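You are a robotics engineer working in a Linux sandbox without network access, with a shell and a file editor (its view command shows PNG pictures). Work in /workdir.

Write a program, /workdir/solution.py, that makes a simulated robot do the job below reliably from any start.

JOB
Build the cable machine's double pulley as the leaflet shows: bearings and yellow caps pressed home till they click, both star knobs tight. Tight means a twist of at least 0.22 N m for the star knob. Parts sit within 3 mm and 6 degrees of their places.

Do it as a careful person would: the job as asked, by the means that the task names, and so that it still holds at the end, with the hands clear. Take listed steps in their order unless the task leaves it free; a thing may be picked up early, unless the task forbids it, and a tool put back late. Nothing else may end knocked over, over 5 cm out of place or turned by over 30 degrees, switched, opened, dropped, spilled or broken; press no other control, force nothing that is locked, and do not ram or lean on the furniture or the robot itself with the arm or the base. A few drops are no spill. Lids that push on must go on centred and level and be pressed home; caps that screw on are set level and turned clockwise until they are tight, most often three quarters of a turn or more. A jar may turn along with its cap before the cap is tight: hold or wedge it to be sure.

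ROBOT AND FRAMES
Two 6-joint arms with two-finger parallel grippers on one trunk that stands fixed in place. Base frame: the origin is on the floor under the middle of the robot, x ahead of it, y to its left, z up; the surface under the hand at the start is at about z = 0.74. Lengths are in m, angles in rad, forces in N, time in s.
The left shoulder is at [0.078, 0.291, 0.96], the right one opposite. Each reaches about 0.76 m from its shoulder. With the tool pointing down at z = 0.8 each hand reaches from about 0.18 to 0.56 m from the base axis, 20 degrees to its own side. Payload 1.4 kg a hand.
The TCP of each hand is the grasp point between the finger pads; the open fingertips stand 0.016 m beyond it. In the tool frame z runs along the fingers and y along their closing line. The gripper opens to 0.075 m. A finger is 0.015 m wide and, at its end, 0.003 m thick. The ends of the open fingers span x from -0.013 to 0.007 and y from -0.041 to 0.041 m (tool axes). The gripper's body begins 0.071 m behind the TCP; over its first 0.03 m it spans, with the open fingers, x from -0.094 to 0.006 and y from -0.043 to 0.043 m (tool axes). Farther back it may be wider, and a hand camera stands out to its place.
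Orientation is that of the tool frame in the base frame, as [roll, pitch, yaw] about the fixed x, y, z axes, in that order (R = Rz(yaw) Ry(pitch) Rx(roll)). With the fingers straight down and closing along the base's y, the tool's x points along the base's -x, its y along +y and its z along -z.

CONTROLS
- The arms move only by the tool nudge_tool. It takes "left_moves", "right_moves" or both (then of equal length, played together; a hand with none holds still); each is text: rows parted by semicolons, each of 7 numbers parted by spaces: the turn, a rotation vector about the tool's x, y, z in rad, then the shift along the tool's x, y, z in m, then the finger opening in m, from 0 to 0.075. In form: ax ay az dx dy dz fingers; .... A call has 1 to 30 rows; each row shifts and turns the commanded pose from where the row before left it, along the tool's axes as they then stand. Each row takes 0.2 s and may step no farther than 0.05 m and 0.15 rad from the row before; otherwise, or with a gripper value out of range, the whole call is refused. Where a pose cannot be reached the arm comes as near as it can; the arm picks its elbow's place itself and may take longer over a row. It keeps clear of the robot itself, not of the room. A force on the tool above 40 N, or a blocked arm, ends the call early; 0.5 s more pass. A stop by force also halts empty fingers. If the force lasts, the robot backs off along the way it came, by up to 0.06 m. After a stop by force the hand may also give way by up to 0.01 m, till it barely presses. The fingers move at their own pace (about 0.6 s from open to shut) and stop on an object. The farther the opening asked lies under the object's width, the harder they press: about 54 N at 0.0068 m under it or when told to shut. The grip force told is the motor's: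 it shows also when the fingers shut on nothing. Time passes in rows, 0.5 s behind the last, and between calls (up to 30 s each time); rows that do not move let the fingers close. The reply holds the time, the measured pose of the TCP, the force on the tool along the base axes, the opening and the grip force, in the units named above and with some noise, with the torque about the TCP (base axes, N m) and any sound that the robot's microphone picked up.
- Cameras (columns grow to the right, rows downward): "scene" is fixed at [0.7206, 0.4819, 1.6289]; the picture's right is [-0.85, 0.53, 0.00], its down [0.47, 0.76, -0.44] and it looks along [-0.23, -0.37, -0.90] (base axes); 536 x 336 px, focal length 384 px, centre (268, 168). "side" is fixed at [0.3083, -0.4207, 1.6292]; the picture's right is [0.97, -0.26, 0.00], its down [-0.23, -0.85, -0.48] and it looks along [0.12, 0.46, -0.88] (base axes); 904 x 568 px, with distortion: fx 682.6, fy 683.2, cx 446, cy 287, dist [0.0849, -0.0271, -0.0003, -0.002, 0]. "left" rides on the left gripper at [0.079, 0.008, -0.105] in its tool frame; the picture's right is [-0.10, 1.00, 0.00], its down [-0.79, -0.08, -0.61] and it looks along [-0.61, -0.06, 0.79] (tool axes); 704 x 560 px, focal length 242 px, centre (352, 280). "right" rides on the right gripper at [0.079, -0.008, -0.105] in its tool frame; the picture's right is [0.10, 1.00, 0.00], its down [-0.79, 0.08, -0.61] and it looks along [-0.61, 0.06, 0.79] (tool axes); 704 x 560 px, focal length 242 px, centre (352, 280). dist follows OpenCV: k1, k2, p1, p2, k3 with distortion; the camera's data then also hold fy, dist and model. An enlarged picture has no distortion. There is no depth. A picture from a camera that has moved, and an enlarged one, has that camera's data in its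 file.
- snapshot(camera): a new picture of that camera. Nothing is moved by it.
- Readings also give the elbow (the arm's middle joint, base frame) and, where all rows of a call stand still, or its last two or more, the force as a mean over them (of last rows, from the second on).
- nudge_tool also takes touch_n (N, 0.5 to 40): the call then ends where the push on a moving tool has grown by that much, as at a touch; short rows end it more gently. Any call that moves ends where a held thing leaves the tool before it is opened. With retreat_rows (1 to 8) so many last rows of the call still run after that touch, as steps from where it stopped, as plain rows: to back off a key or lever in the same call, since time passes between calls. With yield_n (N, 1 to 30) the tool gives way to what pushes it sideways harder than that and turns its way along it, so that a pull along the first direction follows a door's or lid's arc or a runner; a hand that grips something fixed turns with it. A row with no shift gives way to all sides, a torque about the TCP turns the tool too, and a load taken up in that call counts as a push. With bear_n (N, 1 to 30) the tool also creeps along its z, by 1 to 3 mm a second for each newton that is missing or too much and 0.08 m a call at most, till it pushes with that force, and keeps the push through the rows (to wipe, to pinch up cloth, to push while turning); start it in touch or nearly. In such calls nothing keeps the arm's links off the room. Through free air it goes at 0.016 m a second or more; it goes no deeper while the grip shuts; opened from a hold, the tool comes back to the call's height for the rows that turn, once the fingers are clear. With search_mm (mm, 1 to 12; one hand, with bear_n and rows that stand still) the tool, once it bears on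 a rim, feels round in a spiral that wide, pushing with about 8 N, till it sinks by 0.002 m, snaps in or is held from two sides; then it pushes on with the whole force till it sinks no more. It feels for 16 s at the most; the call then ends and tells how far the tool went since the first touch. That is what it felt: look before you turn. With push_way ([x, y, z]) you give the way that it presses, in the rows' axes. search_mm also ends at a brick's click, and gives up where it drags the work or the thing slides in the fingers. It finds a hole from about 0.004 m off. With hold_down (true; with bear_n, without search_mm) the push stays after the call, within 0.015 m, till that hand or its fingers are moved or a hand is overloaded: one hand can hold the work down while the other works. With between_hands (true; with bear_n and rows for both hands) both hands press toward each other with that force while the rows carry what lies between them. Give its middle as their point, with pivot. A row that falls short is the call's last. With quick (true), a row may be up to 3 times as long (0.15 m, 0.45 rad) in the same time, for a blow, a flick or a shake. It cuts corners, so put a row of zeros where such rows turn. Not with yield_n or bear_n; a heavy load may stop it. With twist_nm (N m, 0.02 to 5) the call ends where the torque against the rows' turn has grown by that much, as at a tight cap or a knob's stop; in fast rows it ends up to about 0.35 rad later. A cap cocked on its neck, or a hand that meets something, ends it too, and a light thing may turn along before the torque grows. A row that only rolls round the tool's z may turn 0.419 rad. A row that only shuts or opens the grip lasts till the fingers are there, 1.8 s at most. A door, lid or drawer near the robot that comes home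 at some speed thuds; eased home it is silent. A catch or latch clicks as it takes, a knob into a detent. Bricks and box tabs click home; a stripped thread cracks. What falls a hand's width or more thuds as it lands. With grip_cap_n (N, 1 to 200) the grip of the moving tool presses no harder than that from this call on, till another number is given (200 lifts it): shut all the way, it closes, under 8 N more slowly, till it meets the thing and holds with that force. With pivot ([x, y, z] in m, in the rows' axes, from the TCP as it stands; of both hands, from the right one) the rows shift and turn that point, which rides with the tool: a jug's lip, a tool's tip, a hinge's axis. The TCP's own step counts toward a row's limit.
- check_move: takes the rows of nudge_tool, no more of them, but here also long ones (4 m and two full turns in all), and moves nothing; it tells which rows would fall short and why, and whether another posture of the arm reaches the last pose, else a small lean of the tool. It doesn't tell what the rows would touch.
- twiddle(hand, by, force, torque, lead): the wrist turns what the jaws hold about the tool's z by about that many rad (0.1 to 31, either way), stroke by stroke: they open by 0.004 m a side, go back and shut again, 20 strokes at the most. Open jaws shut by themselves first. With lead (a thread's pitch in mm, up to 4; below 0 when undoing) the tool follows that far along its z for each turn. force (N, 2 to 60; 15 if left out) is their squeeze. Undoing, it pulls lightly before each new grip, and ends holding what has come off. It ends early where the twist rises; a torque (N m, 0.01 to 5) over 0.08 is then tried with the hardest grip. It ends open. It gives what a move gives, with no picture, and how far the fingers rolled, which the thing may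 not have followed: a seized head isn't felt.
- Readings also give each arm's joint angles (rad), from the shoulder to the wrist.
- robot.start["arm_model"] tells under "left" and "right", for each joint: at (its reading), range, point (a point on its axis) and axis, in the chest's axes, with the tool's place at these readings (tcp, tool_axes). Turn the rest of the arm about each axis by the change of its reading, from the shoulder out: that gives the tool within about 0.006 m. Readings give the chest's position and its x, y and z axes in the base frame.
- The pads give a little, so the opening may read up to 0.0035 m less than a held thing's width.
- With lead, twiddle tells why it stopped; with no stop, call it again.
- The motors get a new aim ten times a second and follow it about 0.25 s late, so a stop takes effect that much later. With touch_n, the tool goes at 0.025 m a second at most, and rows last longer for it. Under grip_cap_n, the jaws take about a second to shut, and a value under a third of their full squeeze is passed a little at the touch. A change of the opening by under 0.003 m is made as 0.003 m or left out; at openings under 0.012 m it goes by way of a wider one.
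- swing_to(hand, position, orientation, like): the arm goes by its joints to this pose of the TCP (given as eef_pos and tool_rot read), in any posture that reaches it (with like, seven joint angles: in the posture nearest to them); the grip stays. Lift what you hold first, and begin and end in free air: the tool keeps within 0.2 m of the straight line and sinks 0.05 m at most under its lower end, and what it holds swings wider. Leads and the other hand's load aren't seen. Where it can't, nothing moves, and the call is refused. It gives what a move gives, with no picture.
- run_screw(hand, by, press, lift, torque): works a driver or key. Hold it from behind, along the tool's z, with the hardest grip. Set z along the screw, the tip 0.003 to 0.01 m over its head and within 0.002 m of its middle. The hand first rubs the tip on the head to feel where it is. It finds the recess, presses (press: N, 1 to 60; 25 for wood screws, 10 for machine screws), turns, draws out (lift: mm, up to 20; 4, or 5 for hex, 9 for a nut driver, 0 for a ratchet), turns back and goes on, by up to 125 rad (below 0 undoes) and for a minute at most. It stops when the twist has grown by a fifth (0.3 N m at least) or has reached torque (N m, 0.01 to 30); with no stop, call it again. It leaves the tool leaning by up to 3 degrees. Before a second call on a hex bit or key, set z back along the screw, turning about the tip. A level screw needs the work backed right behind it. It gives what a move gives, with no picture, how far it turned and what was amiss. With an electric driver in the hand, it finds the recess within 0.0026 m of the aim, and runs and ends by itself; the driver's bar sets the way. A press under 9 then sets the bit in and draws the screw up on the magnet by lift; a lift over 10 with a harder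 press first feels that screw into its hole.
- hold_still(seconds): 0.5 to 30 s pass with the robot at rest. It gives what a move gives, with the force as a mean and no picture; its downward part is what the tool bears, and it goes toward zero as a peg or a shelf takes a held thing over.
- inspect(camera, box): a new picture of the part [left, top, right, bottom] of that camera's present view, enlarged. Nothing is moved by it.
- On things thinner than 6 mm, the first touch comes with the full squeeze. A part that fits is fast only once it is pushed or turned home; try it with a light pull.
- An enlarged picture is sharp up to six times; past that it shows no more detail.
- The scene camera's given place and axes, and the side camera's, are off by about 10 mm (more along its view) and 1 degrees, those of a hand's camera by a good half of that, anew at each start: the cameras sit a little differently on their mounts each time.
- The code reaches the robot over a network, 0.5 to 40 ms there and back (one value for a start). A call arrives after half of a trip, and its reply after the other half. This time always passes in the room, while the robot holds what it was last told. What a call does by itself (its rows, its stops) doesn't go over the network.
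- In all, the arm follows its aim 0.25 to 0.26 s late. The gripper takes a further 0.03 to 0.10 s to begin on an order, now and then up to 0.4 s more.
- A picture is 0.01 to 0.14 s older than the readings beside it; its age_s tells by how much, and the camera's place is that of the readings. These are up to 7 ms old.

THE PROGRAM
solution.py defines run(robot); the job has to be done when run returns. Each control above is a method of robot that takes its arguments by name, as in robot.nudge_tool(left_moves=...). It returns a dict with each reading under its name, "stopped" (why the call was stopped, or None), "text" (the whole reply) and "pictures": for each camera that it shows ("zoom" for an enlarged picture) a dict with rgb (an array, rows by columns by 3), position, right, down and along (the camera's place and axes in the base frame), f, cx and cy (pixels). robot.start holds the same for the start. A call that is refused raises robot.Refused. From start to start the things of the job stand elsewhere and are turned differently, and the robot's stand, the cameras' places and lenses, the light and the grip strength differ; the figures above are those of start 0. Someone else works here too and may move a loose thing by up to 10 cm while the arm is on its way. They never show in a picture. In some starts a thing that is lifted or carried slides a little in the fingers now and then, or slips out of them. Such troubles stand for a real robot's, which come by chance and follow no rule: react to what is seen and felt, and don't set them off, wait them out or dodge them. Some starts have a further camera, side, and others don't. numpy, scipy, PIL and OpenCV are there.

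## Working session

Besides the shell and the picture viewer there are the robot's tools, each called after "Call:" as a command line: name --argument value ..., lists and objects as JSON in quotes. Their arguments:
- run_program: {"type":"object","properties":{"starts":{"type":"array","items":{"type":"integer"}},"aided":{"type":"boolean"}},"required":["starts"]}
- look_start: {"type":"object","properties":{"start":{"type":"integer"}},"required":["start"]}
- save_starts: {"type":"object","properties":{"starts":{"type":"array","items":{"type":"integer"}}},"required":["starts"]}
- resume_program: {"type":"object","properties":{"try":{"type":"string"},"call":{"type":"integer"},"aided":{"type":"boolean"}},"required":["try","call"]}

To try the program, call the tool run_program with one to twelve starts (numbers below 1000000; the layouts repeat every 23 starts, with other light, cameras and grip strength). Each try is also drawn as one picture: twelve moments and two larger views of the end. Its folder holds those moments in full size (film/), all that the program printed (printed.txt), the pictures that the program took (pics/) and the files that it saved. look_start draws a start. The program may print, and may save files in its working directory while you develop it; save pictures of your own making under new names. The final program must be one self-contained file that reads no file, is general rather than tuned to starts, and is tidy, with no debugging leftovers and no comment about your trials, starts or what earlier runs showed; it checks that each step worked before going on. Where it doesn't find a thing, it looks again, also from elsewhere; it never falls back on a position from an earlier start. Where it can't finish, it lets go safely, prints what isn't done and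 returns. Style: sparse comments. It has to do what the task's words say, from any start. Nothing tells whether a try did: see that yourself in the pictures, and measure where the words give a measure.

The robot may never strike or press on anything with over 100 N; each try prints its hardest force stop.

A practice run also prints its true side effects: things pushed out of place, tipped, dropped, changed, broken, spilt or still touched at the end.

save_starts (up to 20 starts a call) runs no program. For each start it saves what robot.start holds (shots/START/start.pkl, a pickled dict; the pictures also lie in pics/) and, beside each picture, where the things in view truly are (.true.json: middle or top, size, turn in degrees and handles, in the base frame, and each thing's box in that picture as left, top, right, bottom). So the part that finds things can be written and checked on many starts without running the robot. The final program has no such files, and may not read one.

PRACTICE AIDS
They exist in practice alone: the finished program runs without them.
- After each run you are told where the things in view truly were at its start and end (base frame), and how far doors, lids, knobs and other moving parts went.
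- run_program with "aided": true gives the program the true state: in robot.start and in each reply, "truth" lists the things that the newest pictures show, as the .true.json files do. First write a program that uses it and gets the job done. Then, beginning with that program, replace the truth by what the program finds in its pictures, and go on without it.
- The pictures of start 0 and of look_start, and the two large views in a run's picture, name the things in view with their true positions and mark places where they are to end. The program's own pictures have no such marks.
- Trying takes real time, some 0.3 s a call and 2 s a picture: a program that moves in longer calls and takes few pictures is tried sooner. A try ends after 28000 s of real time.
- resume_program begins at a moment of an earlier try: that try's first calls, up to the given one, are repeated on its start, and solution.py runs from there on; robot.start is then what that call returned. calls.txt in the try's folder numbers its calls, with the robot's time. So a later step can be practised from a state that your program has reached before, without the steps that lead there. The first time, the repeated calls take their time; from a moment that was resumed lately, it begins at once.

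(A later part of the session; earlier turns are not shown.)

View /workdir/pics/m.png

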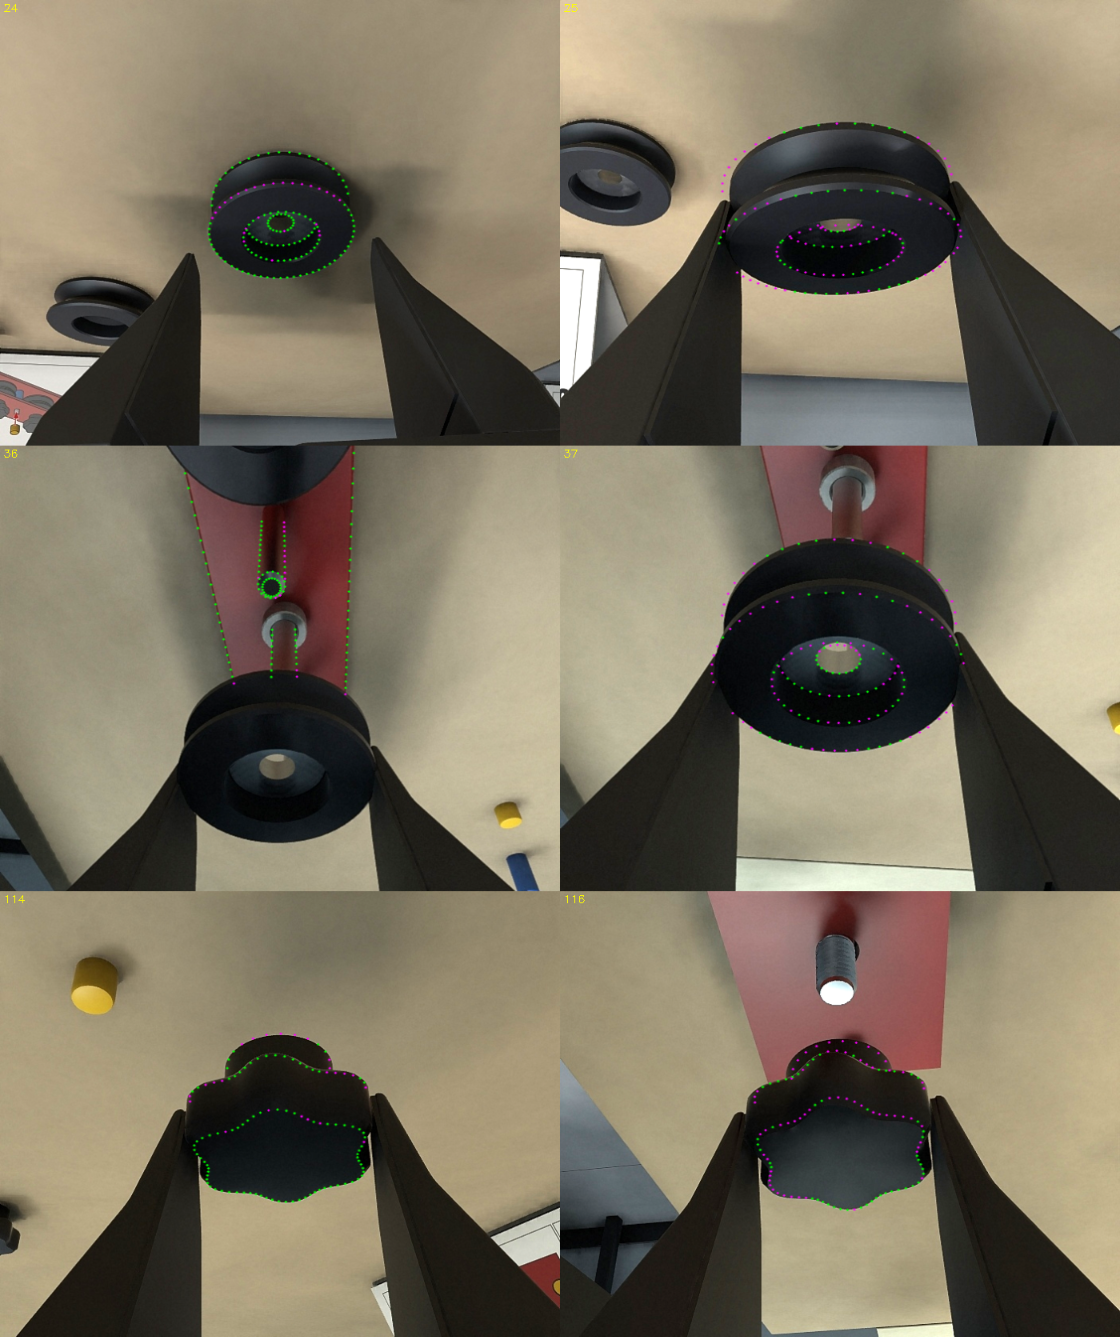

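```bash
cd /workdir/dev; ls; wc -l p*.py hooks.py e6.py; cat mk.sh; cat hooks.py; cat e6.py
```

```text
an1.py
an10.py
an2.py
an3.py
an4.py
an5.py
an6.py
an7.py
an8.py
an9.py
base0.py
cal1.pkl
cal1.py
cal2.py
cal3.py
cal4.pkl
cal4.py
cal5.py
cal6.py
calf.py
dk.py
e1.py
e2.py
e3.py
e4.py
e5.py
e6.py
e7.py
ed.py
hooks.py
kin0.py
lay.py
lf.py
lib.py
mk.sh
mont.py
old_p5.txt
p1_core.py
p2_vision.py
p3_arm.py
p4_table.py
p5_job.py
plot.py
sh.py
st1.py
st2.py
st3.py
st4.py
st5.py
t1.py
t2.py
t3.py
t4.py
t5.py
t6.py
vis0.py
   179 p1_core.py
   332 p2_vision.py
   262 p3_arm.py
   260 p4_table.py
   834 p5_job.py
    21 plot.py
    78 hooks.py
    24 e6.py
  1990 total
#!/bin/bash
# mk.sh [experiment files]: builds solution.py
cd /workdir/dev; cat $(ls p[1-9]_*.py) "$@" > ../solution.py; python3 -m py_compile ../solution.py && wc -l ../solution.py


# ================= development hooks
import pickle, time, sys, re, base64, traceback
np.set_printoptions(precision=4, suppress=True, linewidth=170)
LOG = []; PICS = []; CALLS = [0]; T0 = time.time()
def f1(v, k=1e3): return '[' + ' '.join('%.1f' % x for x in np.ravel(v) * k) + ']'
_out = open('out.txt', 'w')
def log(*a):
    print('%d/%d' % (CALLS[0], len(PICS)), *a, file=_out); _out.flush()
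class Counting:
    def __init__(s, r): s.r = r; s.start = r.start; s.Refused = r.Refused; s.time = 0
    def __getattr__(s, k):
        def f(**kw):
            try: r = getattr(s.r, k)(**kw)
            except s.Refused as e: log('   ! REFUSED', k, str(e)[:200]); raise
            finally: CALLS[0] += 1
            s.time = r.get('time', s.time)
            if k in ('nudge_tool', 'swing_to', 'twiddle'):
                extra = [l for l in r['text'].split('\n') if not re.match(r'(time|chest|stops so far|(left|right)(_| joints allow))', l)]
                if extra: log('   !', ' | '.join(extra)[:260])
            return r
        return f
_play = Arm.play
def _logged(self, aims, openings=None, **o):
    q0, a0 = self.q.copy(), self.aim.copy()
    try: _play(self, aims, openings, **o)
    finally:
        LOG.append(dict(side=self.side, q0=q0, a0=a0, aims=np.array(aims), q=self.q.copy(), w=self.width, g=self.opening, wrench=self.wrench, by=sys._getframe(1).f_code.co_name, call=CALLS[0], tool=self.tool()))
Arm.play = _logged
_photograph = photograph
def photograph(robot, camera, T, at=None, zoom=1.0):
    v = _photograph(robot, camera, T, at, zoom); v.no = len(PICS)
    PICS.append(dict(side=camera, f=v.f, centre=v.centre, T=v.T, fits=[], call=CALLS[0]))
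    cv2.imwrite('v%03d.jpg' % v.no, v.rgb[:, :, ::-1], [1, 97])
    return v
_panorama = panorama
def panorama(robot, camera, T, n):
    v = _panorama(robot, camera, T, n); v.no = len(PICS)
    PICS.append(dict(side=camera, f=v.f, centre=v.centre, T=v.T, fits=[], call=CALLS[0], panorama=n))
    cv2.imwrite('v%03d.jpg' % v.no, v.rgb[:, :, ::-1], [1, 97])
    return v
_assembly = assembly
def assembly(mounted, hiding=()):
    s = _assembly(mounted, hiding); s.__name__ = 'assembly'; s.parts = [[(p.kind.name, p.T) for p in g] for g in (mounted, hiding)]
    return s
_fit = View.fit
_names = lambda solids: next((k.name for k in NAMES.values() if k.solids is solids), None)
def _fitted(self, shape, T, sigma, reaches, prior=None, slack=0.2 * MM):
    m = _fit(self, shape, T, sigma, reaches, prior, slack)
    if hasattr(self, 'no'): PICS[self.no]['fits'].append(dict(shape=shape.__name__, parts=getattr(shape, 'parts', None), T0=T, T=m.T, quality=m.quality, count=m.count, sigma=sigma, reaches=reaches, screens=[(T, _names(s)) for T, s in self.screens], cam=self.T, hand=self.hand))
    return m
View.fit = _fitted
NAMES = {'axle spacer': SPACER, 'cable sheave': SHEAVE, 'ball bearing': BEARING, 'guard sleeve': SLEEVE, 'star knob': KNOB, 'post cap': CAP, 'cover plate': COVER, 'axle plate': PLATE}
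class _Pickler(pickle.Pickler):
    def persistent_id(s, o):
        if isinstance(o, Kind): return ('kind', o.name)
        if isinstance(o, Counting): return ('robot', 0)
        if isinstance(o, type) and globals().get(o.__name__) is o and o.__module__ == Job.__module__: return ('class', o.__name__)
def checkpoint(job):
    log('CHECKPOINT', len(job.mounted), 'sim %.0f real %.0f cpu %.0f' % (job.robot.time, time.time() - T0, time.process_time()))
    with open('cp%04d.pkl' % CALLS[0], 'wb') as f: _Pickler(f).dump((CALLS[0], job, job.robot.start['pictures']))
    dump()
def restore(robot, paths):
    class U(pickle.Unpickler):
        def persistent_load(s, p): return robot if p[0] == 'robot' else globals()[p[1]] if p[0] == 'class' else next(k for k in NAMES.values() if k.name == p[1])
    options = [U(open(p, 'rb')).load() for p in paths]
    CALLS[0], job, pictures = min(options, key=lambda o: sum(norm(fk(a.side, a.q)[:3, 3] - robot.start[a.side + '_eef_pos']) for a in o[1].arms))
    robot.start = dict(robot.start, pictures=pictures)
    return job
def dump(): pickle.dump(dict(LOG=LOG, PICS=PICS), open('log.pkl', 'wb'))
def from_truth(job):
    T = job.robot.snapshot(camera='scene')['truth'] + job.robot.start['truth']; out = []
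    for t in T:
        k = NAMES[t['name']]; c = t['centre']
        if not any(o.kind is k and norm(o.T[:2, 3] - c[:2]) < .005 for o in out):
            out.append(Thing(k, on_table(c[0], c[1], np.radians(t['yaw']) if k in (PLATE, COVER, KNOB) else 0, .014 if k is COVER else 0)))
    job.plate = [o for o in out if o.kind is PLATE][0]; job.loose = [o for o in out if o.kind is not PLATE]
RESUME=[]
STEP_SET={}
def run(robot):
  robot=Counting(robot)
  try:
    sel=STEP_SET.get(round(robot.start['left_eef_pos'][0],2))
    if sel:
        STEPS[:]=[STEPS[i] for i in sel]+[s for i,s in enumerate(STEPS) if i not in sel]
        _m=Job.mount
        def m(s,*a):
            if len(s.mounted)>=len(sel): s.finish();raise KeyError('enough')
            _m(s,*a)
        Job.mount=m
    if RESUME:
        job=restore(robot,RESUME)
        try:
            for step in STEPS[len(job.mounted):]: checkpoint(job);job.mount(*step)
        except Failed as e: log('FAILED',e)
    else: job=Job(robot)
    work(job,robot)
    log('END',len(job.mounted),'sim %.0f real %.0f cpu %.0f' % (robot.time, time.time() - T0, time.process_time()))
  except Exception:
    log('CRASH',traceback.format_exc()[-1200:]);print('CRASH')
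  finally: dump()
```

```bash
cd /workdir/dev; cat p1_core.py p2_vision.py
```

```text
"""Builds the cable machine's double pulley with two soft arms and their hand cameras."""
from collections import Counter

import cv2
import numpy as np
from scipy.spatial import cKDTree
from scipy.spatial.transform import Rotation

MM = 0.001
TABLE = 0.74
UP = np.array([0.0, 0.0, 1.0])


class Failed(Exception):
    """A step did not work."""


# ---------------------------------------------------------------- geometry

def rx(a):
    c, s = np.cos(a), np.sin(a)
    return np.array([[1, 0, 0], [0, c, -s], [0, s, c]])


def ry(a):
    c, s = np.cos(a), np.sin(a)
    return np.array([[c, 0, s], [0, 1, 0], [-s, 0, c]])


def rz(a):
    c, s = np.cos(a), np.sin(a)
    return np.array([[c, -s, 0], [s, c, 0], [0, 0, 1]])


def turn(w):
    return Rotation.from_rotvec(w).as_matrix()


def rotvec(R):
    return Rotation.from_matrix(R).as_rotvec()


def pose(R=np.eye(3), p=(0, 0, 0)):
    T = np.eye(4)
    T[:3, :3], T[:3, 3] = R, p
    return T


def inv(T):
    return pose(T[:3, :3].T, -T[:3, :3].T @ T[:3, 3])


def apply(T, points):
    return np.asarray(points) @ T[:3, :3].T + T[:3, 3]


def shifted(T, by):
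    return pose(T[:3, :3], T[:3, 3] + by)


def changed(T, d):
    """T turned about its own origin by d[:3] and shifted by d[3:]."""
    return pose(turn(d[:3]) @ T[:3, :3], T[:3, 3] + d[3:])


def change(T, since):
    return np.r_[rotvec(T[:3, :3] @ since[:3, :3].T), T[:3, 3] - since[:3, 3]]


def on_table(x, y, yaw=0.0, height=0.0):
    return pose(rz(yaw), (x, y, TABLE + height))


def heading(T):
    return np.arctan2(T[1, 0], T[0, 0])


def wrap(a, period=2 * np.pi):
    return (a + period / 2) % period - period / 2


def norm(v):
    return np.linalg.norm(v, axis=-1)


# ---------------------------------------------------------------- kinematics

SIGN = {'left': 1, 'right': -1}
SHOULDER = {side: np.array([0.06, 0.3 * s, 0.96]) for side, s in SIGN.items()}
DOWN = np.diag([-1.0, 1.0, -1.0])
Q_LOW = np.array([-2.2, -1.2, 0.42, -1.47, 0.2, -1.99])
Q_HIGH = np.array([2.2, 1.95, 2.9, 1.47, 2.94, 1.99])


def chain(side, q):
    """The tool's pose, and a point and the direction of each joint axis."""
    s = SIGN[side]
    A = rz(-s * q[0])
    upper = SHOULDER[side] + A @ [0.02, 0, 0]
    elbow = upper + A @ ry(q[1]) @ [0, 0, 0.264]
    fore = elbow + A @ ry(q[1] + q[2] - np.pi / 2) @ [0.245, 0, 0.06]
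    B = A @ ry(q[1] + q[2] + q[3] - np.pi)
    wrist = fore + B @ [0, 0, -0.074]
    C = B @ rx(s * (q[4] - np.pi / 2))
    R = C @ rz(s * q[5]) @ DOWN
    points = np.array([SHOULDER[side], upper, elbow, fore, wrist, wrist])
    axes = np.array([-s * UP, A[:, 1], A[:, 1], A[:, 1], s * B[:, 0], s * C[:, 2]])
    return pose(R, wrist + R @ [0.044, 0, 0.1663]), points, axes


def fk(side, q):
    return chain(side, q)[0]


def jacobian(side, q, point=(0, 0, 0)):
    """Turn and shift of a point of the tool for each joint."""
    T, points, axes = chain(side, q)
    return np.c_[axes, np.cross(axes, apply(T, point) - points)].T


def ik(side, T):
    s = SIGN[side]
    W = apply(T, [-0.044, 0, -0.1663]) - SHOULDER[side]
    azimuth = np.arctan2(W[1], W[0])
    M = rz(-azimuth) @ T[:3, :3] @ DOWN
    pitch = np.arctan2(M[0, 2], M[2, 2])
    r = np.hypot(W[0], W[1]) - 0.02 + 0.074 * np.sin(pitch)
    z = W[2] + 0.074 * np.cos(pitch)
    a, b = 0.264, np.hypot(0.245, 0.06)
    cosine = (r * r + z * z - a * a - b * b) / (2 * a * b)
    if abs(cosine) > 1:
        return None
    bend = np.arccos(cosine)
    upper = np.arctan2(r, z) - np.arctan2(b * np.sin(bend), a + b * cosine)
    elbow = bend + np.arctan2(0.06, 0.245)
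    return np.array([-s * azimuth, upper, elbow, pitch - upper - elbow + np.pi,
                     np.pi / 2 - s * np.arcsin(np.clip(M[1, 2], -1, 1)), s * np.arctan2(M[1, 0], M[1, 1])])


def gravity_load(side, q):
    """Rough torque of the arm's own weight on each joint."""
    T, points, axes = chain(side, q)
    masses = ((1.2, (points[1] + points[2]) / 2, 2), (0.9, (points[2] + points[3]) / 2, 3),
              (0.45, points[3], 3), (0.8, apply(T, [-0.04, 0, -0.12]), 6))
    load = np.zeros(6)
    for mass, at, n in masses:
        lever = at - points[:n]
        load[:n] += 9.81 * mass * (axes[:n, 1] * lever[:, 0] - axes[:n, 0] * lever[:, 1])
    return load


def facing(yaw, tilt, roll=0.0):
    """Tool axes: fingers down, their tips swung toward yaw by tilt, closing across it."""
    return rz(yaw) @ rx(roll) @ ry(-tilt) @ DOWN


def bearing_from(side, p):
    return np.arctan2(p[1] - SHOULDER[side][1], p[0] - SHOULDER[side][0])


def nominal_mount(side):
    s = SIGN[side]
    return pose(rz(0.098 * s) @ ry(-0.6587) @ rz(np.pi / 2), (0.0792, 0.0077 * s, -0.105))


# ---------------------------------------------------------------- the hand's shape

TIP = np.array([0.006, 0.0, 0.016])


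def hand_distance(P, opening):
    """Lower bound of the distance from points (tool axes) to fingers and gripper body."""
    x, y, back = P[..., 0], np.abs(P[..., 1]), TIP[2] - P[..., 2]
    out = y - opening / 2
    thick = np.minimum(0.003 + np.maximum(0.16 * back, 0.42 * (back - 0.0135)), 0.024)
    finger = np.maximum.reduce([-back, back - 0.09, x - 0.0065, (-0.0045 - 0.86 * back - x) * 0.76,
                                -out, (out - thick) * 0.92])
    body = np.maximum.reduce([0.087 - back, back - 0.26, x - 0.0065, -0.094 - x, y - 0.046])
    return np.minimum(finger, body)


# ---------------------------------------------------------------- edge models
# An edge sample is a row: point, tangent, outward normal, and how the colour differs inside from outside.
# A shape gives its edge samples as seen from an eye, and the solids that hide what lies behind them.

ANY, LIGHT, DARK = (0, 0, 0), (1, 0, 0), (-1, 0, 0)
RED, LIT_RED, ORANGE = (0, 1, 0), (0.7, 0.7, 0), (0, 0.7, 0.7)
YELLOW, BLUE, BLEACHED = (0, 0, 1), (-0.6, -0.5, -0.6), (0.5, -0.6, -0.6)


def line(a, b, normal, colour, n):
    a, b = np.array(a, float), np.array(b, float)
    points = a + (b - a) * (np.arange(n)[:, None] + 0.5) / n
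    return np.c_[points, np.tile(np.r_[(b - a) / norm(b - a), normal, colour], (n, 1))]


def rim(eye, r, z, colour, n=32, chamfer=0.0, sense=1, x=0.0, lobe=0.0):
    """A circular edge; of a chamfer, the outermost edge that the eye sees."""
    a = (np.arange(n) + 0.5) * 2 * np.pi / n
    radial, along = np.c_[np.cos(a), np.sin(a), 0 * a], np.c_[-np.sin(a), np.cos(a), 0 * a]
    radius = (r + lobe * np.cos(6 * a))[:, None]
    points = [x, 0, z] + radius * radial
    tangent = radius * along - 6 * lobe * np.sin(6 * a)[:, None] * radial
    seen = np.sum((sense * radial + UP) * (eye - points), axis=1) > 0
    points -= chamfer * np.where(seen[:, None], UP, sense * radial)
    return np.c_[points, tangent / norm(tangent)[:, None], sense * radial, np.tile(colour, (n, 1))]


def flanks(eye, r, z0, z1, colour, n, x=0.0):
    toward = np.arctan2(eye[1], eye[0] - x)
    spread = np.arccos(min(1.0, r / (np.hypot(eye[0] - x, eye[1]) + 1e-9)))
    normals = [np.array([np.cos(a), np.sin(a), 0]) for a in (toward - spread, toward + spread)]
    return np.vstack([line([x, 0, z0] + r * out, [x, 0, z1] + r * out, out, colour, n) for out in normals])


def tube(bore, r, z0, z1, chamfer=0.0, x=0.0, lobe=0.0):
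    def contains(P, margin):
        hit = (P[..., 2] > z0 - margin) & (P[..., 2] < z1 + margin) & (np.abs(P[..., 1]) < r + lobe + margin)
        dx, dy, z = (P[hit] - [x, 0, 0]).T
        cut = np.maximum(0, z - z1 + chamfer) - margin
        radius = np.hypot(dx, dy)
        hit[hit] = (radius < r - cut + (lobe and lobe * np.cos(6 * np.arctan2(dy, dx)))) & ((radius > bore + cut) | (bore == 0))
        return hit
    return [contains]


def board(thick, holes):
    def contains(P, margin):
        hit = (np.abs(P - [0, 0, thick / 2]) < np.array([HALF_LENGTH, HALF_WIDTH, thick / 2]) + margin).all(-1)
        for x, r in holes:
            hit[hit] = np.hypot(P[hit][:, 0] - x, P[hit][:, 1]) > r - margin
        return hit
    return [contains]


def slab(eye, thick, n):
    corners = np.array([[1, 1], [-1, 1], [-1, -1], [1, -1]]) * [HALF_LENGTH, HALF_WIDTH]
    edges = []
    for i, count in enumerate((n, n // 2, n, n // 2)):
        a, b = corners[i], corners[(i + 1) % 4]
        normal = np.r_[(a + b) / norm(a + b), 0]
        near = (eye[:2] - a) @ normal[:2] > 0
        edges.append(line([*a, thick], [*b, thick], normal, LIT_RED if near else RED, count))
        if near:
            edges.append(line([*a, 0], [*b, 0], normal, RED, count // 2))
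    return edges


HALF_LENGTH, HALF_WIDTH = 92 * MM, 27.85 * MM
AXLES, POSTS = (-41 * MM, 41 * MM), (-81 * MM, 0.0, 81 * MM)
AXLE_TOP, POST_TOP, PLATE_TOP, COVER_SEAT = 59.4 * MM, 54.4 * MM, 3.95 * MM, 39 * MM
D = dict(sp_r=9.5, sp_h=8., sp_c=.72, sp_b=5.34, sp_bc=1.,
         be_r=15., be_h=9., be_c=.9, be_o=12.5, be_i=8.16, be_z=8.96, be_b=5.42, be_bc=1.,
         sh_r=29., sh_h=18., sh_c=1.1, sh_p=15.39, sh_pc=.87, sh_f=8.87, sh_b=5.38, sh_z=.86,
         sl_r=8., sl_h=35., sl_c=.89, sl_b=4.36, sl_bc=1.06,
         ca_r=7.5, ca_h=14., ca_c=.3, ca_r0=7.5, ca_z=.1,
         kn_t=16.8, kn_tl=1.61, kn_h=24., kn_b=18.06, kn_bl=1.78, kn_z=12.64, kn_u=11.42,
         co_h=5., co_a=5.5, co_p=4.5, co_c=.3)
class _D:
    def __getattr__(s, k): return D[k] * MM
d = _D()


def post_shape(x):
    r, top, chamfer = (4.87 * MM, AXLE_TOP, 0.94 * MM) if x in AXLES else (3.87 * MM, POST_TOP, 1.25 * MM)
    return lambda eye: ([flanks(eye, r, 0.01, top - 0.003, ANY, 12, x), rim(eye, r - chamfer, top, ANY, 20, x=x),
                         rim(eye, r, top - chamfer, ANY, 16, x=x)], tube(0, r, 0, top, chamfer, x))


def plate_shape(eye):
    posts = [post_shape(x)(eye) for x in POSTS + AXLES]
    return slab(eye, PLATE_TOP, 44) + sum((edges for edges, _ in posts), []), sum((solids for _, solids in posts), [])


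def cover_shape(eye):
    holes = [(x, d.co_a) for x in AXLES] + [(x, d.co_p) for x in POSTS]
    return slab(eye, d.co_h, 44) + [rim(eye, r, d.co_h, LIT_RED, 20, d.co_c, -1, x) for x, r in holes], board(d.co_h, holes)


def spacer_shape(eye):
    return ([rim(eye, d.sp_r, d.sp_h, ANY, 48, d.sp_c), rim(eye, d.sp_b, d.sp_h, LIGHT, 32, d.sp_bc, -1),
             rim(eye, d.sp_r, 0.4 * MM, ANY, 32)], tube(d.sp_b, d.sp_r, 0, d.sp_h, d.sp_bc))


def bearing_shape(eye):
    return ([rim(eye, d.be_o, d.be_z, ORANGE, 56), rim(eye, d.be_i, d.be_z, ORANGE, 36, sense=-1),
             rim(eye, d.be_r, d.be_h, ANY, 24, d.be_c), rim(eye, d.be_b, d.be_h, ANY, 16, d.be_bc, -1)],
            tube(d.be_b, d.be_r, 0, d.be_h, d.be_c))


def sheave_shape(eye):
    return ([rim(eye, d.sh_r, d.sh_h, DARK, 56, d.sh_c), rim(eye, d.sh_r, d.sh_z, DARK, 48),
             rim(eye, d.sh_p, d.sh_h, ANY, 36, d.sh_pc, -1), rim(eye, d.sh_p - .0004, d.sh_f, LIGHT, 36),
             rim(eye, d.sh_b, d.sh_f, ANY, 20, sense=-1)],
            tube(d.sh_p, d.sh_r, 0, d.sh_h, d.sh_c) + tube(d.sh_b, d.sh_r, 0, d.sh_f))


def sleeve_shape(eye):
    return ([rim(eye, d.sl_r, d.sl_h, ANY, 36, d.sl_c), rim(eye, d.sl_b, d.sl_h, LIGHT, 24, d.sl_bc, -1),
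             rim(eye, d.sl_r, 0.3 * MM, BLUE, 36), flanks(eye, d.sl_r, 1 * MM, 33 * MM, BLUE, 16)],
            tube(d.sl_b, d.sl_r, 0, d.sl_h, d.sl_c))


def cap_shape(eye):
    return ([rim(eye, 6.9 * MM, 13.7 * MM, ANY, 36), rim(eye, 7.5 * MM, 0.35 * MM, YELLOW, 56),
             flanks(eye, 7.5 * MM, 1 * MM, 13 * MM, YELLOW, 12)], tube(0, 7.5 * MM, 0, 13.7 * MM, 0.6 * MM))


def knob_shape(eye):
    return ([rim(eye, d.kn_t, d.kn_h, ANY, 72, lobe=d.kn_tl), rim(eye, d.kn_b, d.kn_z, DARK, 72, lobe=d.kn_bl),
             rim(eye, d.kn_u, 0, DARK, 24)],
            tube(0, d.kn_b, d.kn_z, d.kn_h, d.kn_b - d.kn_t + .0003, lobe=d.kn_bl) + tube(0, d.kn_u, 0, d.kn_z))


LEAFLET_TOP = np.array([0.15, 0, 0.259])


def leaflet_shape(_eye):
    side = np.array([0, 0.208, 0])
    return [line(-side, side, (-0.5, 0, -0.87), BLEACHED, 60)] + [
        line(s * side, s * side + LEAFLET_TOP, (0, s, 0), ANY, 30) for s in (-1, 1)], []


def finger_shape(opening):
    def shape(_eye):
        edges = []
        for s in (-1, 1):
            for a, b, normal, n in (((6.23, 2.99, 14), (6.12, 6.32, -4), (0, s, 0), 14),
                                    ((6.2, 7.03, -10), (6.23, 14.54, -28), (0, s, 0), 14),
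                                    ((5.92, 1.2, 16), (5.92, 2.2, 16), (0, 0, 1), 5),
                                    ((4, 0, 15.54), (-4, 0, 15.5), (0, -s, 0), 10),
                                    ((-6.78, 0, 13.5), (-23.48, 0.1, -6), (0, -s, 0), 14)):
                a, b = ((np.array(p) * MM + [0, opening / 2, 0]) * [1, s, 1] for p in (a, b))
                edges.append(line(a, b, normal, DARK, n))
        return edges, []
    return shape


def inside(P, solids, margin):
    hit = np.zeros(P.shape[:-1], bool)
    for contains in solids:
        hit |= contains(P, margin)
    return hit


# ---------------------------------------------------------------- pictures

RAY = np.r_[np.arange(0.6, 4, 0.7), np.arange(4, 30, 1.5), np.arange(30, 120, 3)] * MM


def sample(image, u):
    u = u.astype(np.float32)
    return cv2.remap(image, u[..., 0], u[..., 1], cv2.INTER_LINEAR, borderMode=cv2.BORDER_REPLICATE)


class Match:
    """A fitted pose with its information matrix and the share of edges found."""

    def __init__(self, T, information=np.zeros((6, 6)), quality=0.0, count=0):
        self.T, self.information, self.quality, self.count = T, information, quality, count

    def merit(self):
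        return self.quality * np.sqrt(self.count)


class View:
    """One picture with its camera's pose, and what is known to stand in the way."""

    def __init__(self, picture, T):
        self.rgb, self.f, self.T = picture['rgb'], picture['f'], T
        self.centre = np.array([picture['cx'], picture['cy']]) - 0.5
        self.size = np.array(self.rgb.shape[1::-1])
        self.hand, self.screens = None, []
        r, g, b = cv2.split(cv2.GaussianBlur(self.rgb.astype(np.float32), (0, 0), 0.7))
        self.features = cv2.merge([(r + g + b) / 3, 1.2 * (r - g), 1.2 * (g - b)])

    def project(self, P):
        X = apply(inv(self.T), P)
        return self.centre + self.f * X[..., :2] / np.maximum(X[..., 2:], 1e-3)

    def along_ray(self, p, height):
        """The point at a height above the table that this camera sees at the same pixel as p."""
        eye = self.T[:3, 3]
        return eye + (p - eye) * (TABLE + height - eye[2]) / (p[2] - eye[2])

    def scale(self, p):
        """Pixels to a metre at p."""
        return self.f / max(apply(inv(self.T), p)[2], 0.03)

    def shows(self, P, border=3):
        u = self.project(P)
        return (apply(inv(self.T), P)[..., 2] > 0.02) & ((u > border) & (u < self.size - 1 - border)).all(-1)

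    def rays(self, P):
        way = self.T[:3, 3] - P
        return P[:, None] + RAY[:, None] * (way / norm(way)[:, None])[:, None]

    def screened(self, rays):
        hit = np.zeros(len(rays), bool)
        if self.hand is not None:
            tool, opening = self.hand
            way = rays[:, 0] - self.T[:3, 3]
            steps = np.arange(0.05, 0.16, 0.003)
            near_eye = self.T[:3, 3] + steps[:, None] * (way / norm(way)[:, None])[:, None]
            hit |= (hand_distance(apply(inv(tool), rays), opening) < np.minimum(0.03 * RAY, MM)).any(1)
            hit |= ((hand_distance(apply(inv(tool), near_eye), opening) < MM) & (steps < norm(way)[:, None] - 0.1)).any(1)
        for T, solids in self.screens:
            hit |= inside(apply(inv(T), rays), solids, 0.3 * MM).any(1)
        return hit

    def edges(self, shape, T):
        """The visible edge samples: points, their pixels, their normals in the picture, their colours."""
        edges, solids = shape(inv(T)[:3] @ self.T[:, 3])
        E = np.vstack(edges)
        E = E[self.shows(apply(T, E[:, :3]))]
        rays = self.rays(apply(T, E[:, :3]))
        E = E[~(inside(apply(inv(T), rays), solids, -0.25 * MM).any(1) | self.screened(rays))]
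        u, ahead, out = (self.project(apply(T, E[:, :3] + 1e-4 * w)) for w in (0, E[:, 3:6], E[:, 6:9]))
        n = (ahead - u)[:, ::-1] * [1, -1]
        n *= (np.where(np.sum(n * (out - u), axis=1) < 0, -1, 1) / (norm(n) + 1e-12))[:, None]
        return E[:, :3], u, n, E[:, 9:]

    def blurred(self, sigma):
        return self.features if sigma < 0.9 else cv2.GaussianBlur(self.features, (0, 0), sigma)

    @staticmethod
    def strength(step, brightness, colours):
        """How much a colour step looks like the expected edge."""
        signed = np.maximum(np.einsum('ijk,ik->ij', step, colours), 0)
        contrast = np.where(colours.any(1)[:, None], signed, norm(step)) / (brightness + 20)
        return np.sqrt(np.clip((contrast - 0.025) / 0.1, 0, None))

    def search(self, shape, T, shifts, step):
        """Scores the shape at T moved by each of the shifts, which lie a step apart."""
        P, _, n, colours = self.edges(shape, T)
        if len(P) < 10:
            return np.zeros(len(shifts))
        gap = max(1.0, 0.6 * step * self.scale(T[:3, 3]))
        image = self.blurred(gap * 0.8)
        u = self.project(apply(T, P)[:, None] + shifts)
        a, b = sample(image, u - gap * n[:, None]), sample(image, u + gap * n[:, None])
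        found = self.strength(a - b, (a[..., 0] + b[..., 0]) / 2, colours)
        return np.mean(np.minimum(found, 1.5) * ((u > 0) & (u < self.size - 1)).all(-1), axis=0)

    def peaks(self, u, n, colours, reach):
        """Candidate edges along each normal: their offsets in pixels and their strengths."""
        step = max(1.0, reach / 14)
        along = np.arange(-reach - 2 * step, reach + 2.5 * step, step)
        image, across = self.blurred(0.6 * step), n[:, ::-1] * [-1, 1]
        profile = sum(sample(image, (u + k * across)[:, None] + along[:, None] * n[:, None]) for k in (-1.5, 0, 1.5)) / 3
        s = self.strength(profile[:, :-2] - profile[:, 2:], profile[:, 1:-1, 0], colours) ** 2
        a, b, c = s[:, :-2], s[:, 1:-1], s[:, 2:]
        at = along[2:-2] + step * np.clip(0.5 * (a - c) / np.minimum(a - 2 * b + c, -1e-9), -0.5, 0.5)
        return at, np.where((b >= a) & (b > c), np.sqrt(b), 0)

    def fit(self, shape, T, sigma, reaches, prior=None, slack=0.2 * MM):
        """Pulls the shape onto the picture's edges; sigma tells how far its pose may stray from the prior."""
        prior = T if prior is None else prior
        stiffness = np.diag(np.array(sigma, float) ** -2)
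        for reach in reaches:
            P, u, n, colours = self.edges(shape, T)
            if len(P) < 12:
                return Match(T)
            reach = max(3.0, reach * self.scale(apply(T, P).mean(0)))
            at, strength = self.peaks(u, n, colours, reach)
            rows = np.arange(len(P))
            for spread in np.geomspace(0.6 * reach, max(0.8, 0.2 * reach), 5):
                X = apply(T, P)
                moved = np.sum((self.project(X) - u) * n, axis=1)
                best = np.argmax(np.minimum(strength, 1.6) * np.exp(-0.5 * ((at - moved[:, None]) / spread) ** 2), axis=1)
                error, found = at[rows, best] - moved, strength[rows, best]
                weight = np.minimum(found, 1) / (1 + (error / (0.6 * spread)) ** 2) ** 2 / (2 * spread) ** 2
                C = apply(inv(self.T), X)
                G = self.f / C[:, 2:] * np.c_[n, -np.sum(n * C[:, :2], axis=1) / C[:, 2]] @ self.T[:3, :3].T
                J = np.c_[np.cross(X - T[:3, 3], G), G]
                information = J.T @ (J * weight[:, None])
                T = changed(T, np.linalg.solve(information + stiffness, J.T @ (weight * error) - stiffness @ change(T, prior)))
        good = (np.abs(error) < max(1.0, slack * self.scale(T[:3, 3]))) & (found > 0.3)
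        return Match(T, information, good.mean(), good.sum())


def told_pose(picture):
    U, _, V = np.linalg.svd(np.array([picture['right'], picture['down'], picture['along']]).T)
    return pose(U @ V, picture['position'])


def photograph(robot, camera, T, at=None, zoom=1.0):
    """A view from the camera that stands at T, enlarged round a point."""
    if zoom <= 1:
        return View(robot.snapshot(camera=camera)['pictures'][camera], T)
    lens = robot.start['pictures'][camera]
    size, X = np.array(lens['rgb'].shape[1::-1]), apply(inv(T), at)
    half = np.round(size / 2 / zoom)
    middle = np.round(np.clip([lens['cx'], lens['cy']] + lens['f'] * X[:2] / max(X[2], 0.01), half, size - half))
    box = [int(v) for v in (*(middle - half), *(middle + half))]
    return View(robot.inspect(camera=camera, box=box)['pictures']['zoom'], T)


def panorama(robot, camera, T, n):
    """The camera's whole view, put together from n by n enlarged pictures."""
    lens = robot.start['pictures'][camera]
    size = np.array(lens['rgb'].shape[1::-1])
    rgb, centre = np.zeros((*size[::-1] * n, 3), np.uint8), n * np.array([lens['cx'], lens['cy']])
    tile = size // n + 4
    for i, j in np.ndindex(n, n):
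        corner = (size - tile) * [i, j] // (n - 1)
        picture = robot.inspect(camera=camera, box=[int(v) for v in (*corner, *(corner + tile))])['pictures']['zoom']
        scale = n * lens['f'] / picture['f']
        M = np.c_[scale * np.eye(2), centre - 0.5 - scale * (np.array([picture['cx'], picture['cy']]) - 0.5)]
        cv2.warpAffine(picture['rgb'], M, rgb.shape[1::-1], rgb, borderMode=cv2.BORDER_TRANSPARENT)
    return View({'rgb': rgb, 'f': n * lens['f'], 'cx': centre[0], 'cy': centre[1]}, T)
```

```bash
cd /workdir/dev; cat p3_arm.py
```

```text
# ---------------------------------------------------------------- calibration

class Calibration:
    """Kalman filter over each arm's joint offsets, sag and camera mount, and the axle plate's place."""
    PRIOR = np.r_[0.012, 0.035, 0.03, 0.04, 0.035, 0.05, 0.0015, 0.002, 0.003, 0.003, [0.008] * 3, [0.004] * 3]
    PLAY = np.array([2.5, 1.5, 1.5, 2.0, 3.0, 3.5]) * 1e-3

    def __init__(self):
        mean = np.zeros(16)
        mean[6:10] = 0.001, 0.002, 0.002, 0.003
        self.x = np.r_[mean, mean, 0, 0, 0]
        self.P = np.diag(np.r_[self.PRIOR, self.PRIOR, 1, 1, 1] ** 2)
        self.block = {'left': np.arange(16), 'right': np.arange(16, 32)}

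    def link_error(self, side, q, x=None):
        x = (self.x if x is None else x)[self.block[side]]
        load = gravity_load(side, q)
        return x[:6] + np.r_[0, x[6:10] * [load[1], load[2], np.tanh(load[3] / 0.2), np.tanh(load[4] / 0.1)], 0]

    def tool(self, side, q, x=None):
        return fk(side, q + self.link_error(side, q, x))

    def mount(self, side, x=None):
        return changed(nominal_mount(side), (self.x if x is None else x)[self.block[side]][10:])

    def camera(self, side, q, x=None):
        return self.tool(side, q, x) @ self.mount(side, x)

    def plate(self):
        return on_table(*self.x[32:])

    def plate_moved(self, T, shift, angle):
        self.x[32:] = T[0, 3], T[1, 3], heading(T)
        self.P[32:], self.P[:, 32:] = 0, 0
        self.P[32:, 32:] = np.diag([shift, shift, angle]) ** 2

    def update(self, residual, noise):
        x = self.x.copy()
        for _ in range(3):
            r = residual(x)
            H = np.array([residual(x + 1e-5 * e) - r for e in np.eye(len(x))]).T / 1e-5
            gain = self.P @ H.T @ np.linalg.inv(H @ self.P @ H.T + noise)
            x = self.x - gain @ (r + H @ (self.x - x))
        keep = np.eye(len(x)) - gain @ H
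        self.x, self.P = x, keep @ self.P @ keep.T + gain @ noise @ gain.T

    def see_fingers(self, side, view, match):
        seen = inv(view.T) @ match.T
        self.update(lambda x: change(view.T @ inv(self.mount(side, x)), view.T @ seen),
                    np.linalg.inv(match.information + np.eye(6)) + np.diag([4e-3] * 3 + [1e-4] * 3) ** 2)

    def see_plate(self, side, q, view, match):
        seen = inv(view.T) @ match.T
        J = jacobian(side, q, apply(inv(self.tool(side, q)), match.T[:3, 3])) * self.PLAY
        self.update(lambda x: change(self.camera(side, q, x) @ seen, on_table(*x[32:])),
                    np.linalg.inv(match.information + np.eye(6)) + J @ J.T + np.diag([1e-3] * 3 + [3e-4] * 3) ** 2)


# ---------------------------------------------------------------- arms

STIFFNESS = np.array([80.0, 80.0, 80.0, 10.0, 10.0, 10.0])
FRICTION_BAND = np.array([9, 27, 17, 22, 19, 14]) * 1e-3
BREAKAWAY = np.array([12, 32, 23, 25, 19, 15]) * 1e-3
SHOULDER_ONLY = np.eye(6)[1]
OPEN = 0.075


class Stopped(Failed):
    """A move ended early."""


class Arm:
    """One arm, driven by its joints so that their friction can be allowed for."""

    def __init__(self, robot, side, calibration):
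        self.robot, self.side, self.calibration = robot, side, calibration
        self.band = {1: FRICTION_BAND.copy(), -1: FRICTION_BAND.copy()}
        self.breakaway = {1: BREAKAWAY.copy(), -1: BREAKAWAY.copy()}
        self.clicks, self.calibrated, self.aim_known, self.torques = 0, False, False, []
        self.read(robot.start)
        self.aim, self.opening = self.q.copy(), OPEN
        self.load, self.in_hand, self.held_width, self.weight = None, None, None, 0.0

    def read(self, reply):
        q = np.delete(np.array(reply[self.side + '_joint angles'], float), 2)
        told = pose(Rotation.from_euler('xyz', reply[self.side + '_tool_rot']).as_matrix(), reply[self.side + '_eef_pos'])
        weight = 1 / np.array([7e-4] * 3 + [1e-4] * 3)
        J = jacobian(self.side, q) * weight[:, None]
        self.q = q + np.linalg.solve(J.T @ J + np.eye(6) / 6e-4 ** 2, J.T @ (weight * change(told, fk(self.side, q))))
        self.width = reply[self.side + '_gripper_width']
        self.grip = reply[self.side + '_grasp_force']
        self.wrench = np.r_[reply[self.side + '_ft_torque'], reply[self.side + '_wrist_force']]
        self.text = reply['text']
        self.clicks += any('snap' in line or 'click' in line for line in self.text.split('\n') if line.startswith('heard'))

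    def tool(self, q=None):
        return self.calibration.tool(self.side, self.q if q is None else q)

    def holds(self):
        return abs(self.width - self.held_width) < 0.003

    def solve(self, T, margin=0.0):
        """Joint readings that truly put the tool at T, or None."""
        true = ik(self.side, T)
        if true is None:
            return None
        q = true - self.calibration.link_error(self.side, true)
        return q if (q > Q_LOW + margin).all() and (q < Q_HIGH - margin).all() else None

    def need(self, T):
        q = self.solve(T)
        if q is None:
            raise Failed(f'the {self.side} arm does not reach')
        return q

    def effort(self, q, force):
        """How far the aim must lie beyond q for the fingertips to exert a force."""
        return jacobian(self.side, q, TIP)[3:].T @ force / STIFFNESS

    def drag(self, q):
        """Each joint's friction at q against that at mid reach: the shoulder's grows with its load."""
        return 1 + SHOULDER_ONLY * 0.08 * (abs(gravity_load(self.side, q)[1]) + 0.4 * self.weight - 7.5)

    def rest(self, q, way=0):
        """The aim in the middle of the friction band round q, or at its edge for joints that move."""
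        lead = (self.band[1] - self.band[-1]) / 2 + way * (self.band[1] + self.band[-1]) / 2
        return q + lead * self.drag(q) + self.effort(q, self.weight * UP)

    def swing(self, q):
        """Moves by an absolute command, after which the aim is known for sure."""
        T = fk(self.side, q)
        self.read(self.robot.swing_to(hand=self.side, position=T[:3, 3].tolist(), like=np.insert(q, 2, 0).tolist(),
                                      orientation=Rotation.from_matrix(T[:3, :3]).as_euler('xyz').tolist()))
        self.aim, self.aim_known = q.copy(), True

    def play(self, aims, openings=None, **options):
        """Sends joint aims, one a row."""
        rows, before = [], fk(self.side, self.aim)
        for i, aim in enumerate(aims):
            aim = np.clip(aim, Q_LOW - 0.055, Q_HIGH + 0.055)
            T = fk(self.side, aim)
            d = change(T, before)
            parts = int(max(1, np.ceil(norm(d[:3]) / 0.145), np.ceil(norm(d[3:]) / 0.048)))
            opening = self.opening if openings is None else openings[i]
            for _ in range(parts):
                R = before[:3, :3].T
                rows.append((np.r_[R @ d[:3] / parts, R @ d[3:] / parts, np.clip(opening, 0, OPEN)], aim))
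                before = changed(before, d / parts)
        for i in range(0, len(rows), 30):
            batch = rows[i:i + 30]
            moves = '; '.join(' '.join(f'{v:.7f}' for v in row) for row, _ in batch)
            reply = self.robot.nudge_tool(**{self.side + '_moves': moves}, **options)
            self.read(reply)
            self.aim, self.opening = batch[-1][1], batch[-1][0][6]
            if reply['stopped'] or 'out of reach' in reply['text']:
                self.aim, self.aim_known = self.q.copy(), False
                raise Stopped(reply['stopped'] or f'the {self.side} arm does not reach')

    def leading(self, path):
        """Aims for a list of joint readings that lead each joint by its friction, and each joint's last way."""
        way, turning_point, aims = np.zeros(6), self.q, []
        for q in path:
            moving = np.abs(q - turning_point) > 0.002
            way = np.where(moving, np.sign(q - turning_point), way)
            turning_point = np.where(moving, q, turning_point)
            aims.append(self.rest(q, way))
        return aims, way

    def follow(self, path, opening=None, free=True):
        """Runs along a list of joint readings; in free air, learns the friction from where it ends."""
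        aims, way = self.leading(path)
        last_stretch = path[-1] - np.vstack([self.q, path])[-min(4, len(path) + 1)]
        aims += [aims[-1]] * 2 + [self.rest(path[-1])]
        self.play(aims, None if opening is None else [opening] * len(aims))
        if free and self.weight < 2:
            for j in np.flatnonzero(last_stretch * way > 0.012):
                band = self.band[int(way[j])]
                short = np.clip(way[j] * (path[-1][j] - self.q[j]), -0.01, 0.01)
                band[j] = np.clip(band[j] + 0.4 * short, 0.3 * FRICTION_BAND[j], 2 * FRICTION_BAND[j])

    def straight(self, T, step=0.012, since=None):
        """Joint readings along the straight line to T."""
        since = self.tool() if since is None else since
        d = change(T, since)
        n = int(max(1, np.ceil(norm(d[3:]) / step), np.ceil(norm(d[:3]) / (8 * step))))
        return [self.need(changed(since, d * k / n)) for k in range(1, n + 1)]

    def pulse(self, dq):
        """Shifts joints by less than they slip: a short kick past the friction, then back to its middle."""
        before, way = self.q, np.sign(dq)
        push = np.where(way > 0, self.breakaway[1], self.breakaway[-1]) * self.drag(before) + 1.3 * np.abs(dq)
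        kick = np.where(way == 0, self.rest(before), before + way * push + self.effort(before, self.weight * UP))
        self.play([kick, kick, self.rest(before + dq)])
        moved = (self.q - before) * way
        for j in np.flatnonzero(way):
            breakaway = self.breakaway[int(way[j])]
            short = max(0.004, abs(dq[j])) if moved[j] < 0.0007 else 0.7 * (abs(dq[j]) - moved[j])
            breakaway[j] = np.clip(breakaway[j] + np.clip(short, -0.005, 0.005), 0.4 * BREAKAWAY[j], 1.8 * BREAKAWAY[j])

    def poised(self, T, gap):
        """The joint readings from which the shoulder alone lowers the tool by gap to T."""
        q = self.need(T)
        return q + SHOULDER_ONLY * gap / jacobian(self.side, q, TIP)[5, 1]

    def miss(self, T, point, gap):
        """How far a point of the tool is from being poised over T (sideways, in height, in heading), and its Jacobian."""
        J = jacobian(self.side, self.q, point)
        skew = np.eye(6)[[3, 4, 5, 2]]
        skew[:2, 5] = -J[3:5, 1] / J[5, 1]
        return skew @ change(T @ pose(p=point), self.tool() @ pose(p=point)) + [0, 0, gap, 0], skew @ J

    def trim(self, T, point, gap, tolerance):
        """Poises a point of the tool over its place at T; tells whether it had to be moved."""
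        for attempt in range(14):
            miss, J = self.miss(T, point, gap)
            wrong = np.array([norm(miss[:2]), norm(miss[:2]), abs(miss[2]), abs(miss[3])]) > np.array(tolerance)[[0, 0, 1, 2]]
            dq = self.poised(T, gap) - self.q
            if attempt < 3 and (np.abs(dq) > np.array([6, 14, 8, 18, 18, 14]) * 1e-3).any():
                dq[np.abs(dq) < 0.003] = 0
            elif not wrong.any():
                break
            else:
                wrong[:2] |= wrong[3]
                joints, dq = np.array([3, 4, 1, 5])[wrong], np.zeros(6)
                dq[joints] = np.linalg.solve(J[wrong][:, joints], miss[wrong])
                dq[:5] *= np.abs(dq[:5]) * norm(J[:3, :5].T) > 0.5 * tolerance[0]
            self.pulse(dq)
        return attempt > 0

    def dip(self, height):
        """Lowers the fingertips by the shoulder alone, which keeps them on a known arc."""
        dq = SHOULDER_ONLY * -height / jacobian(self.side, self.q, TIP)[5, 1]
        self.follow([self.q + dq * k for k in (0.35, 0.7, 1.0)], free=False)

    def feel(self, depth, sway, swivel=0.0):
        """Bears down lightly by the shoulder while the wrist circles, so that the chamfers guide the load."""
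        effort = self.effort(self.q, -UP * STIFFNESS[1] * depth / jacobian(self.side, self.q, TIP)[5, 1] ** 2)
        goal = self.rest(self.q, SHOULDER_ONLY) + effort
        reach = (self.band[1] + self.band[-1]) / 2 + np.array([0, 0, 0, sway, 1.3 * sway, swivel])
        circle = [goal + reach * [0, 0, 0, np.cos(a), np.sin(a), np.cos(a / 2) * (swivel > 0)] for a in np.arange(16) * np.pi / 4]
        self.play([goal] + circle + [goal, goal, self.rest(self.q) + SHOULDER_ONLY * effort])

    def bear(self, force):
        """Presses the fingertips, already in touch, straight down."""
        effort = self.effort(self.q, -force * UP)
        goal = self.rest(self.q, np.clip(effort / 0.015, -1, 1)) + effort
        self.play(list(np.linspace(self.aim, goal, 7)[1:]) + [goal] * 2)

    def relax(self):
        self.play(list(np.linspace(self.aim, self.rest(self.q), 2 + int(np.abs(self.aim - self.q).max() / 0.04))[1:]))

    def set_opening(self, opening):
        steps = list(np.linspace(self.opening, opening, 2 + int(abs(opening - self.opening) / 0.005))[1:]) + [opening] * 2
        self.play([self.aim] * len(steps), steps)

    def look(self, at=None, zoom=1.0):
        """A picture from the hand camera, enlarged round a point."""
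        view = photograph(self.robot, self.side, self.calibration.camera(self.side, self.q), at, zoom)
        view.hand = self.tool(), self.width
        return view
```

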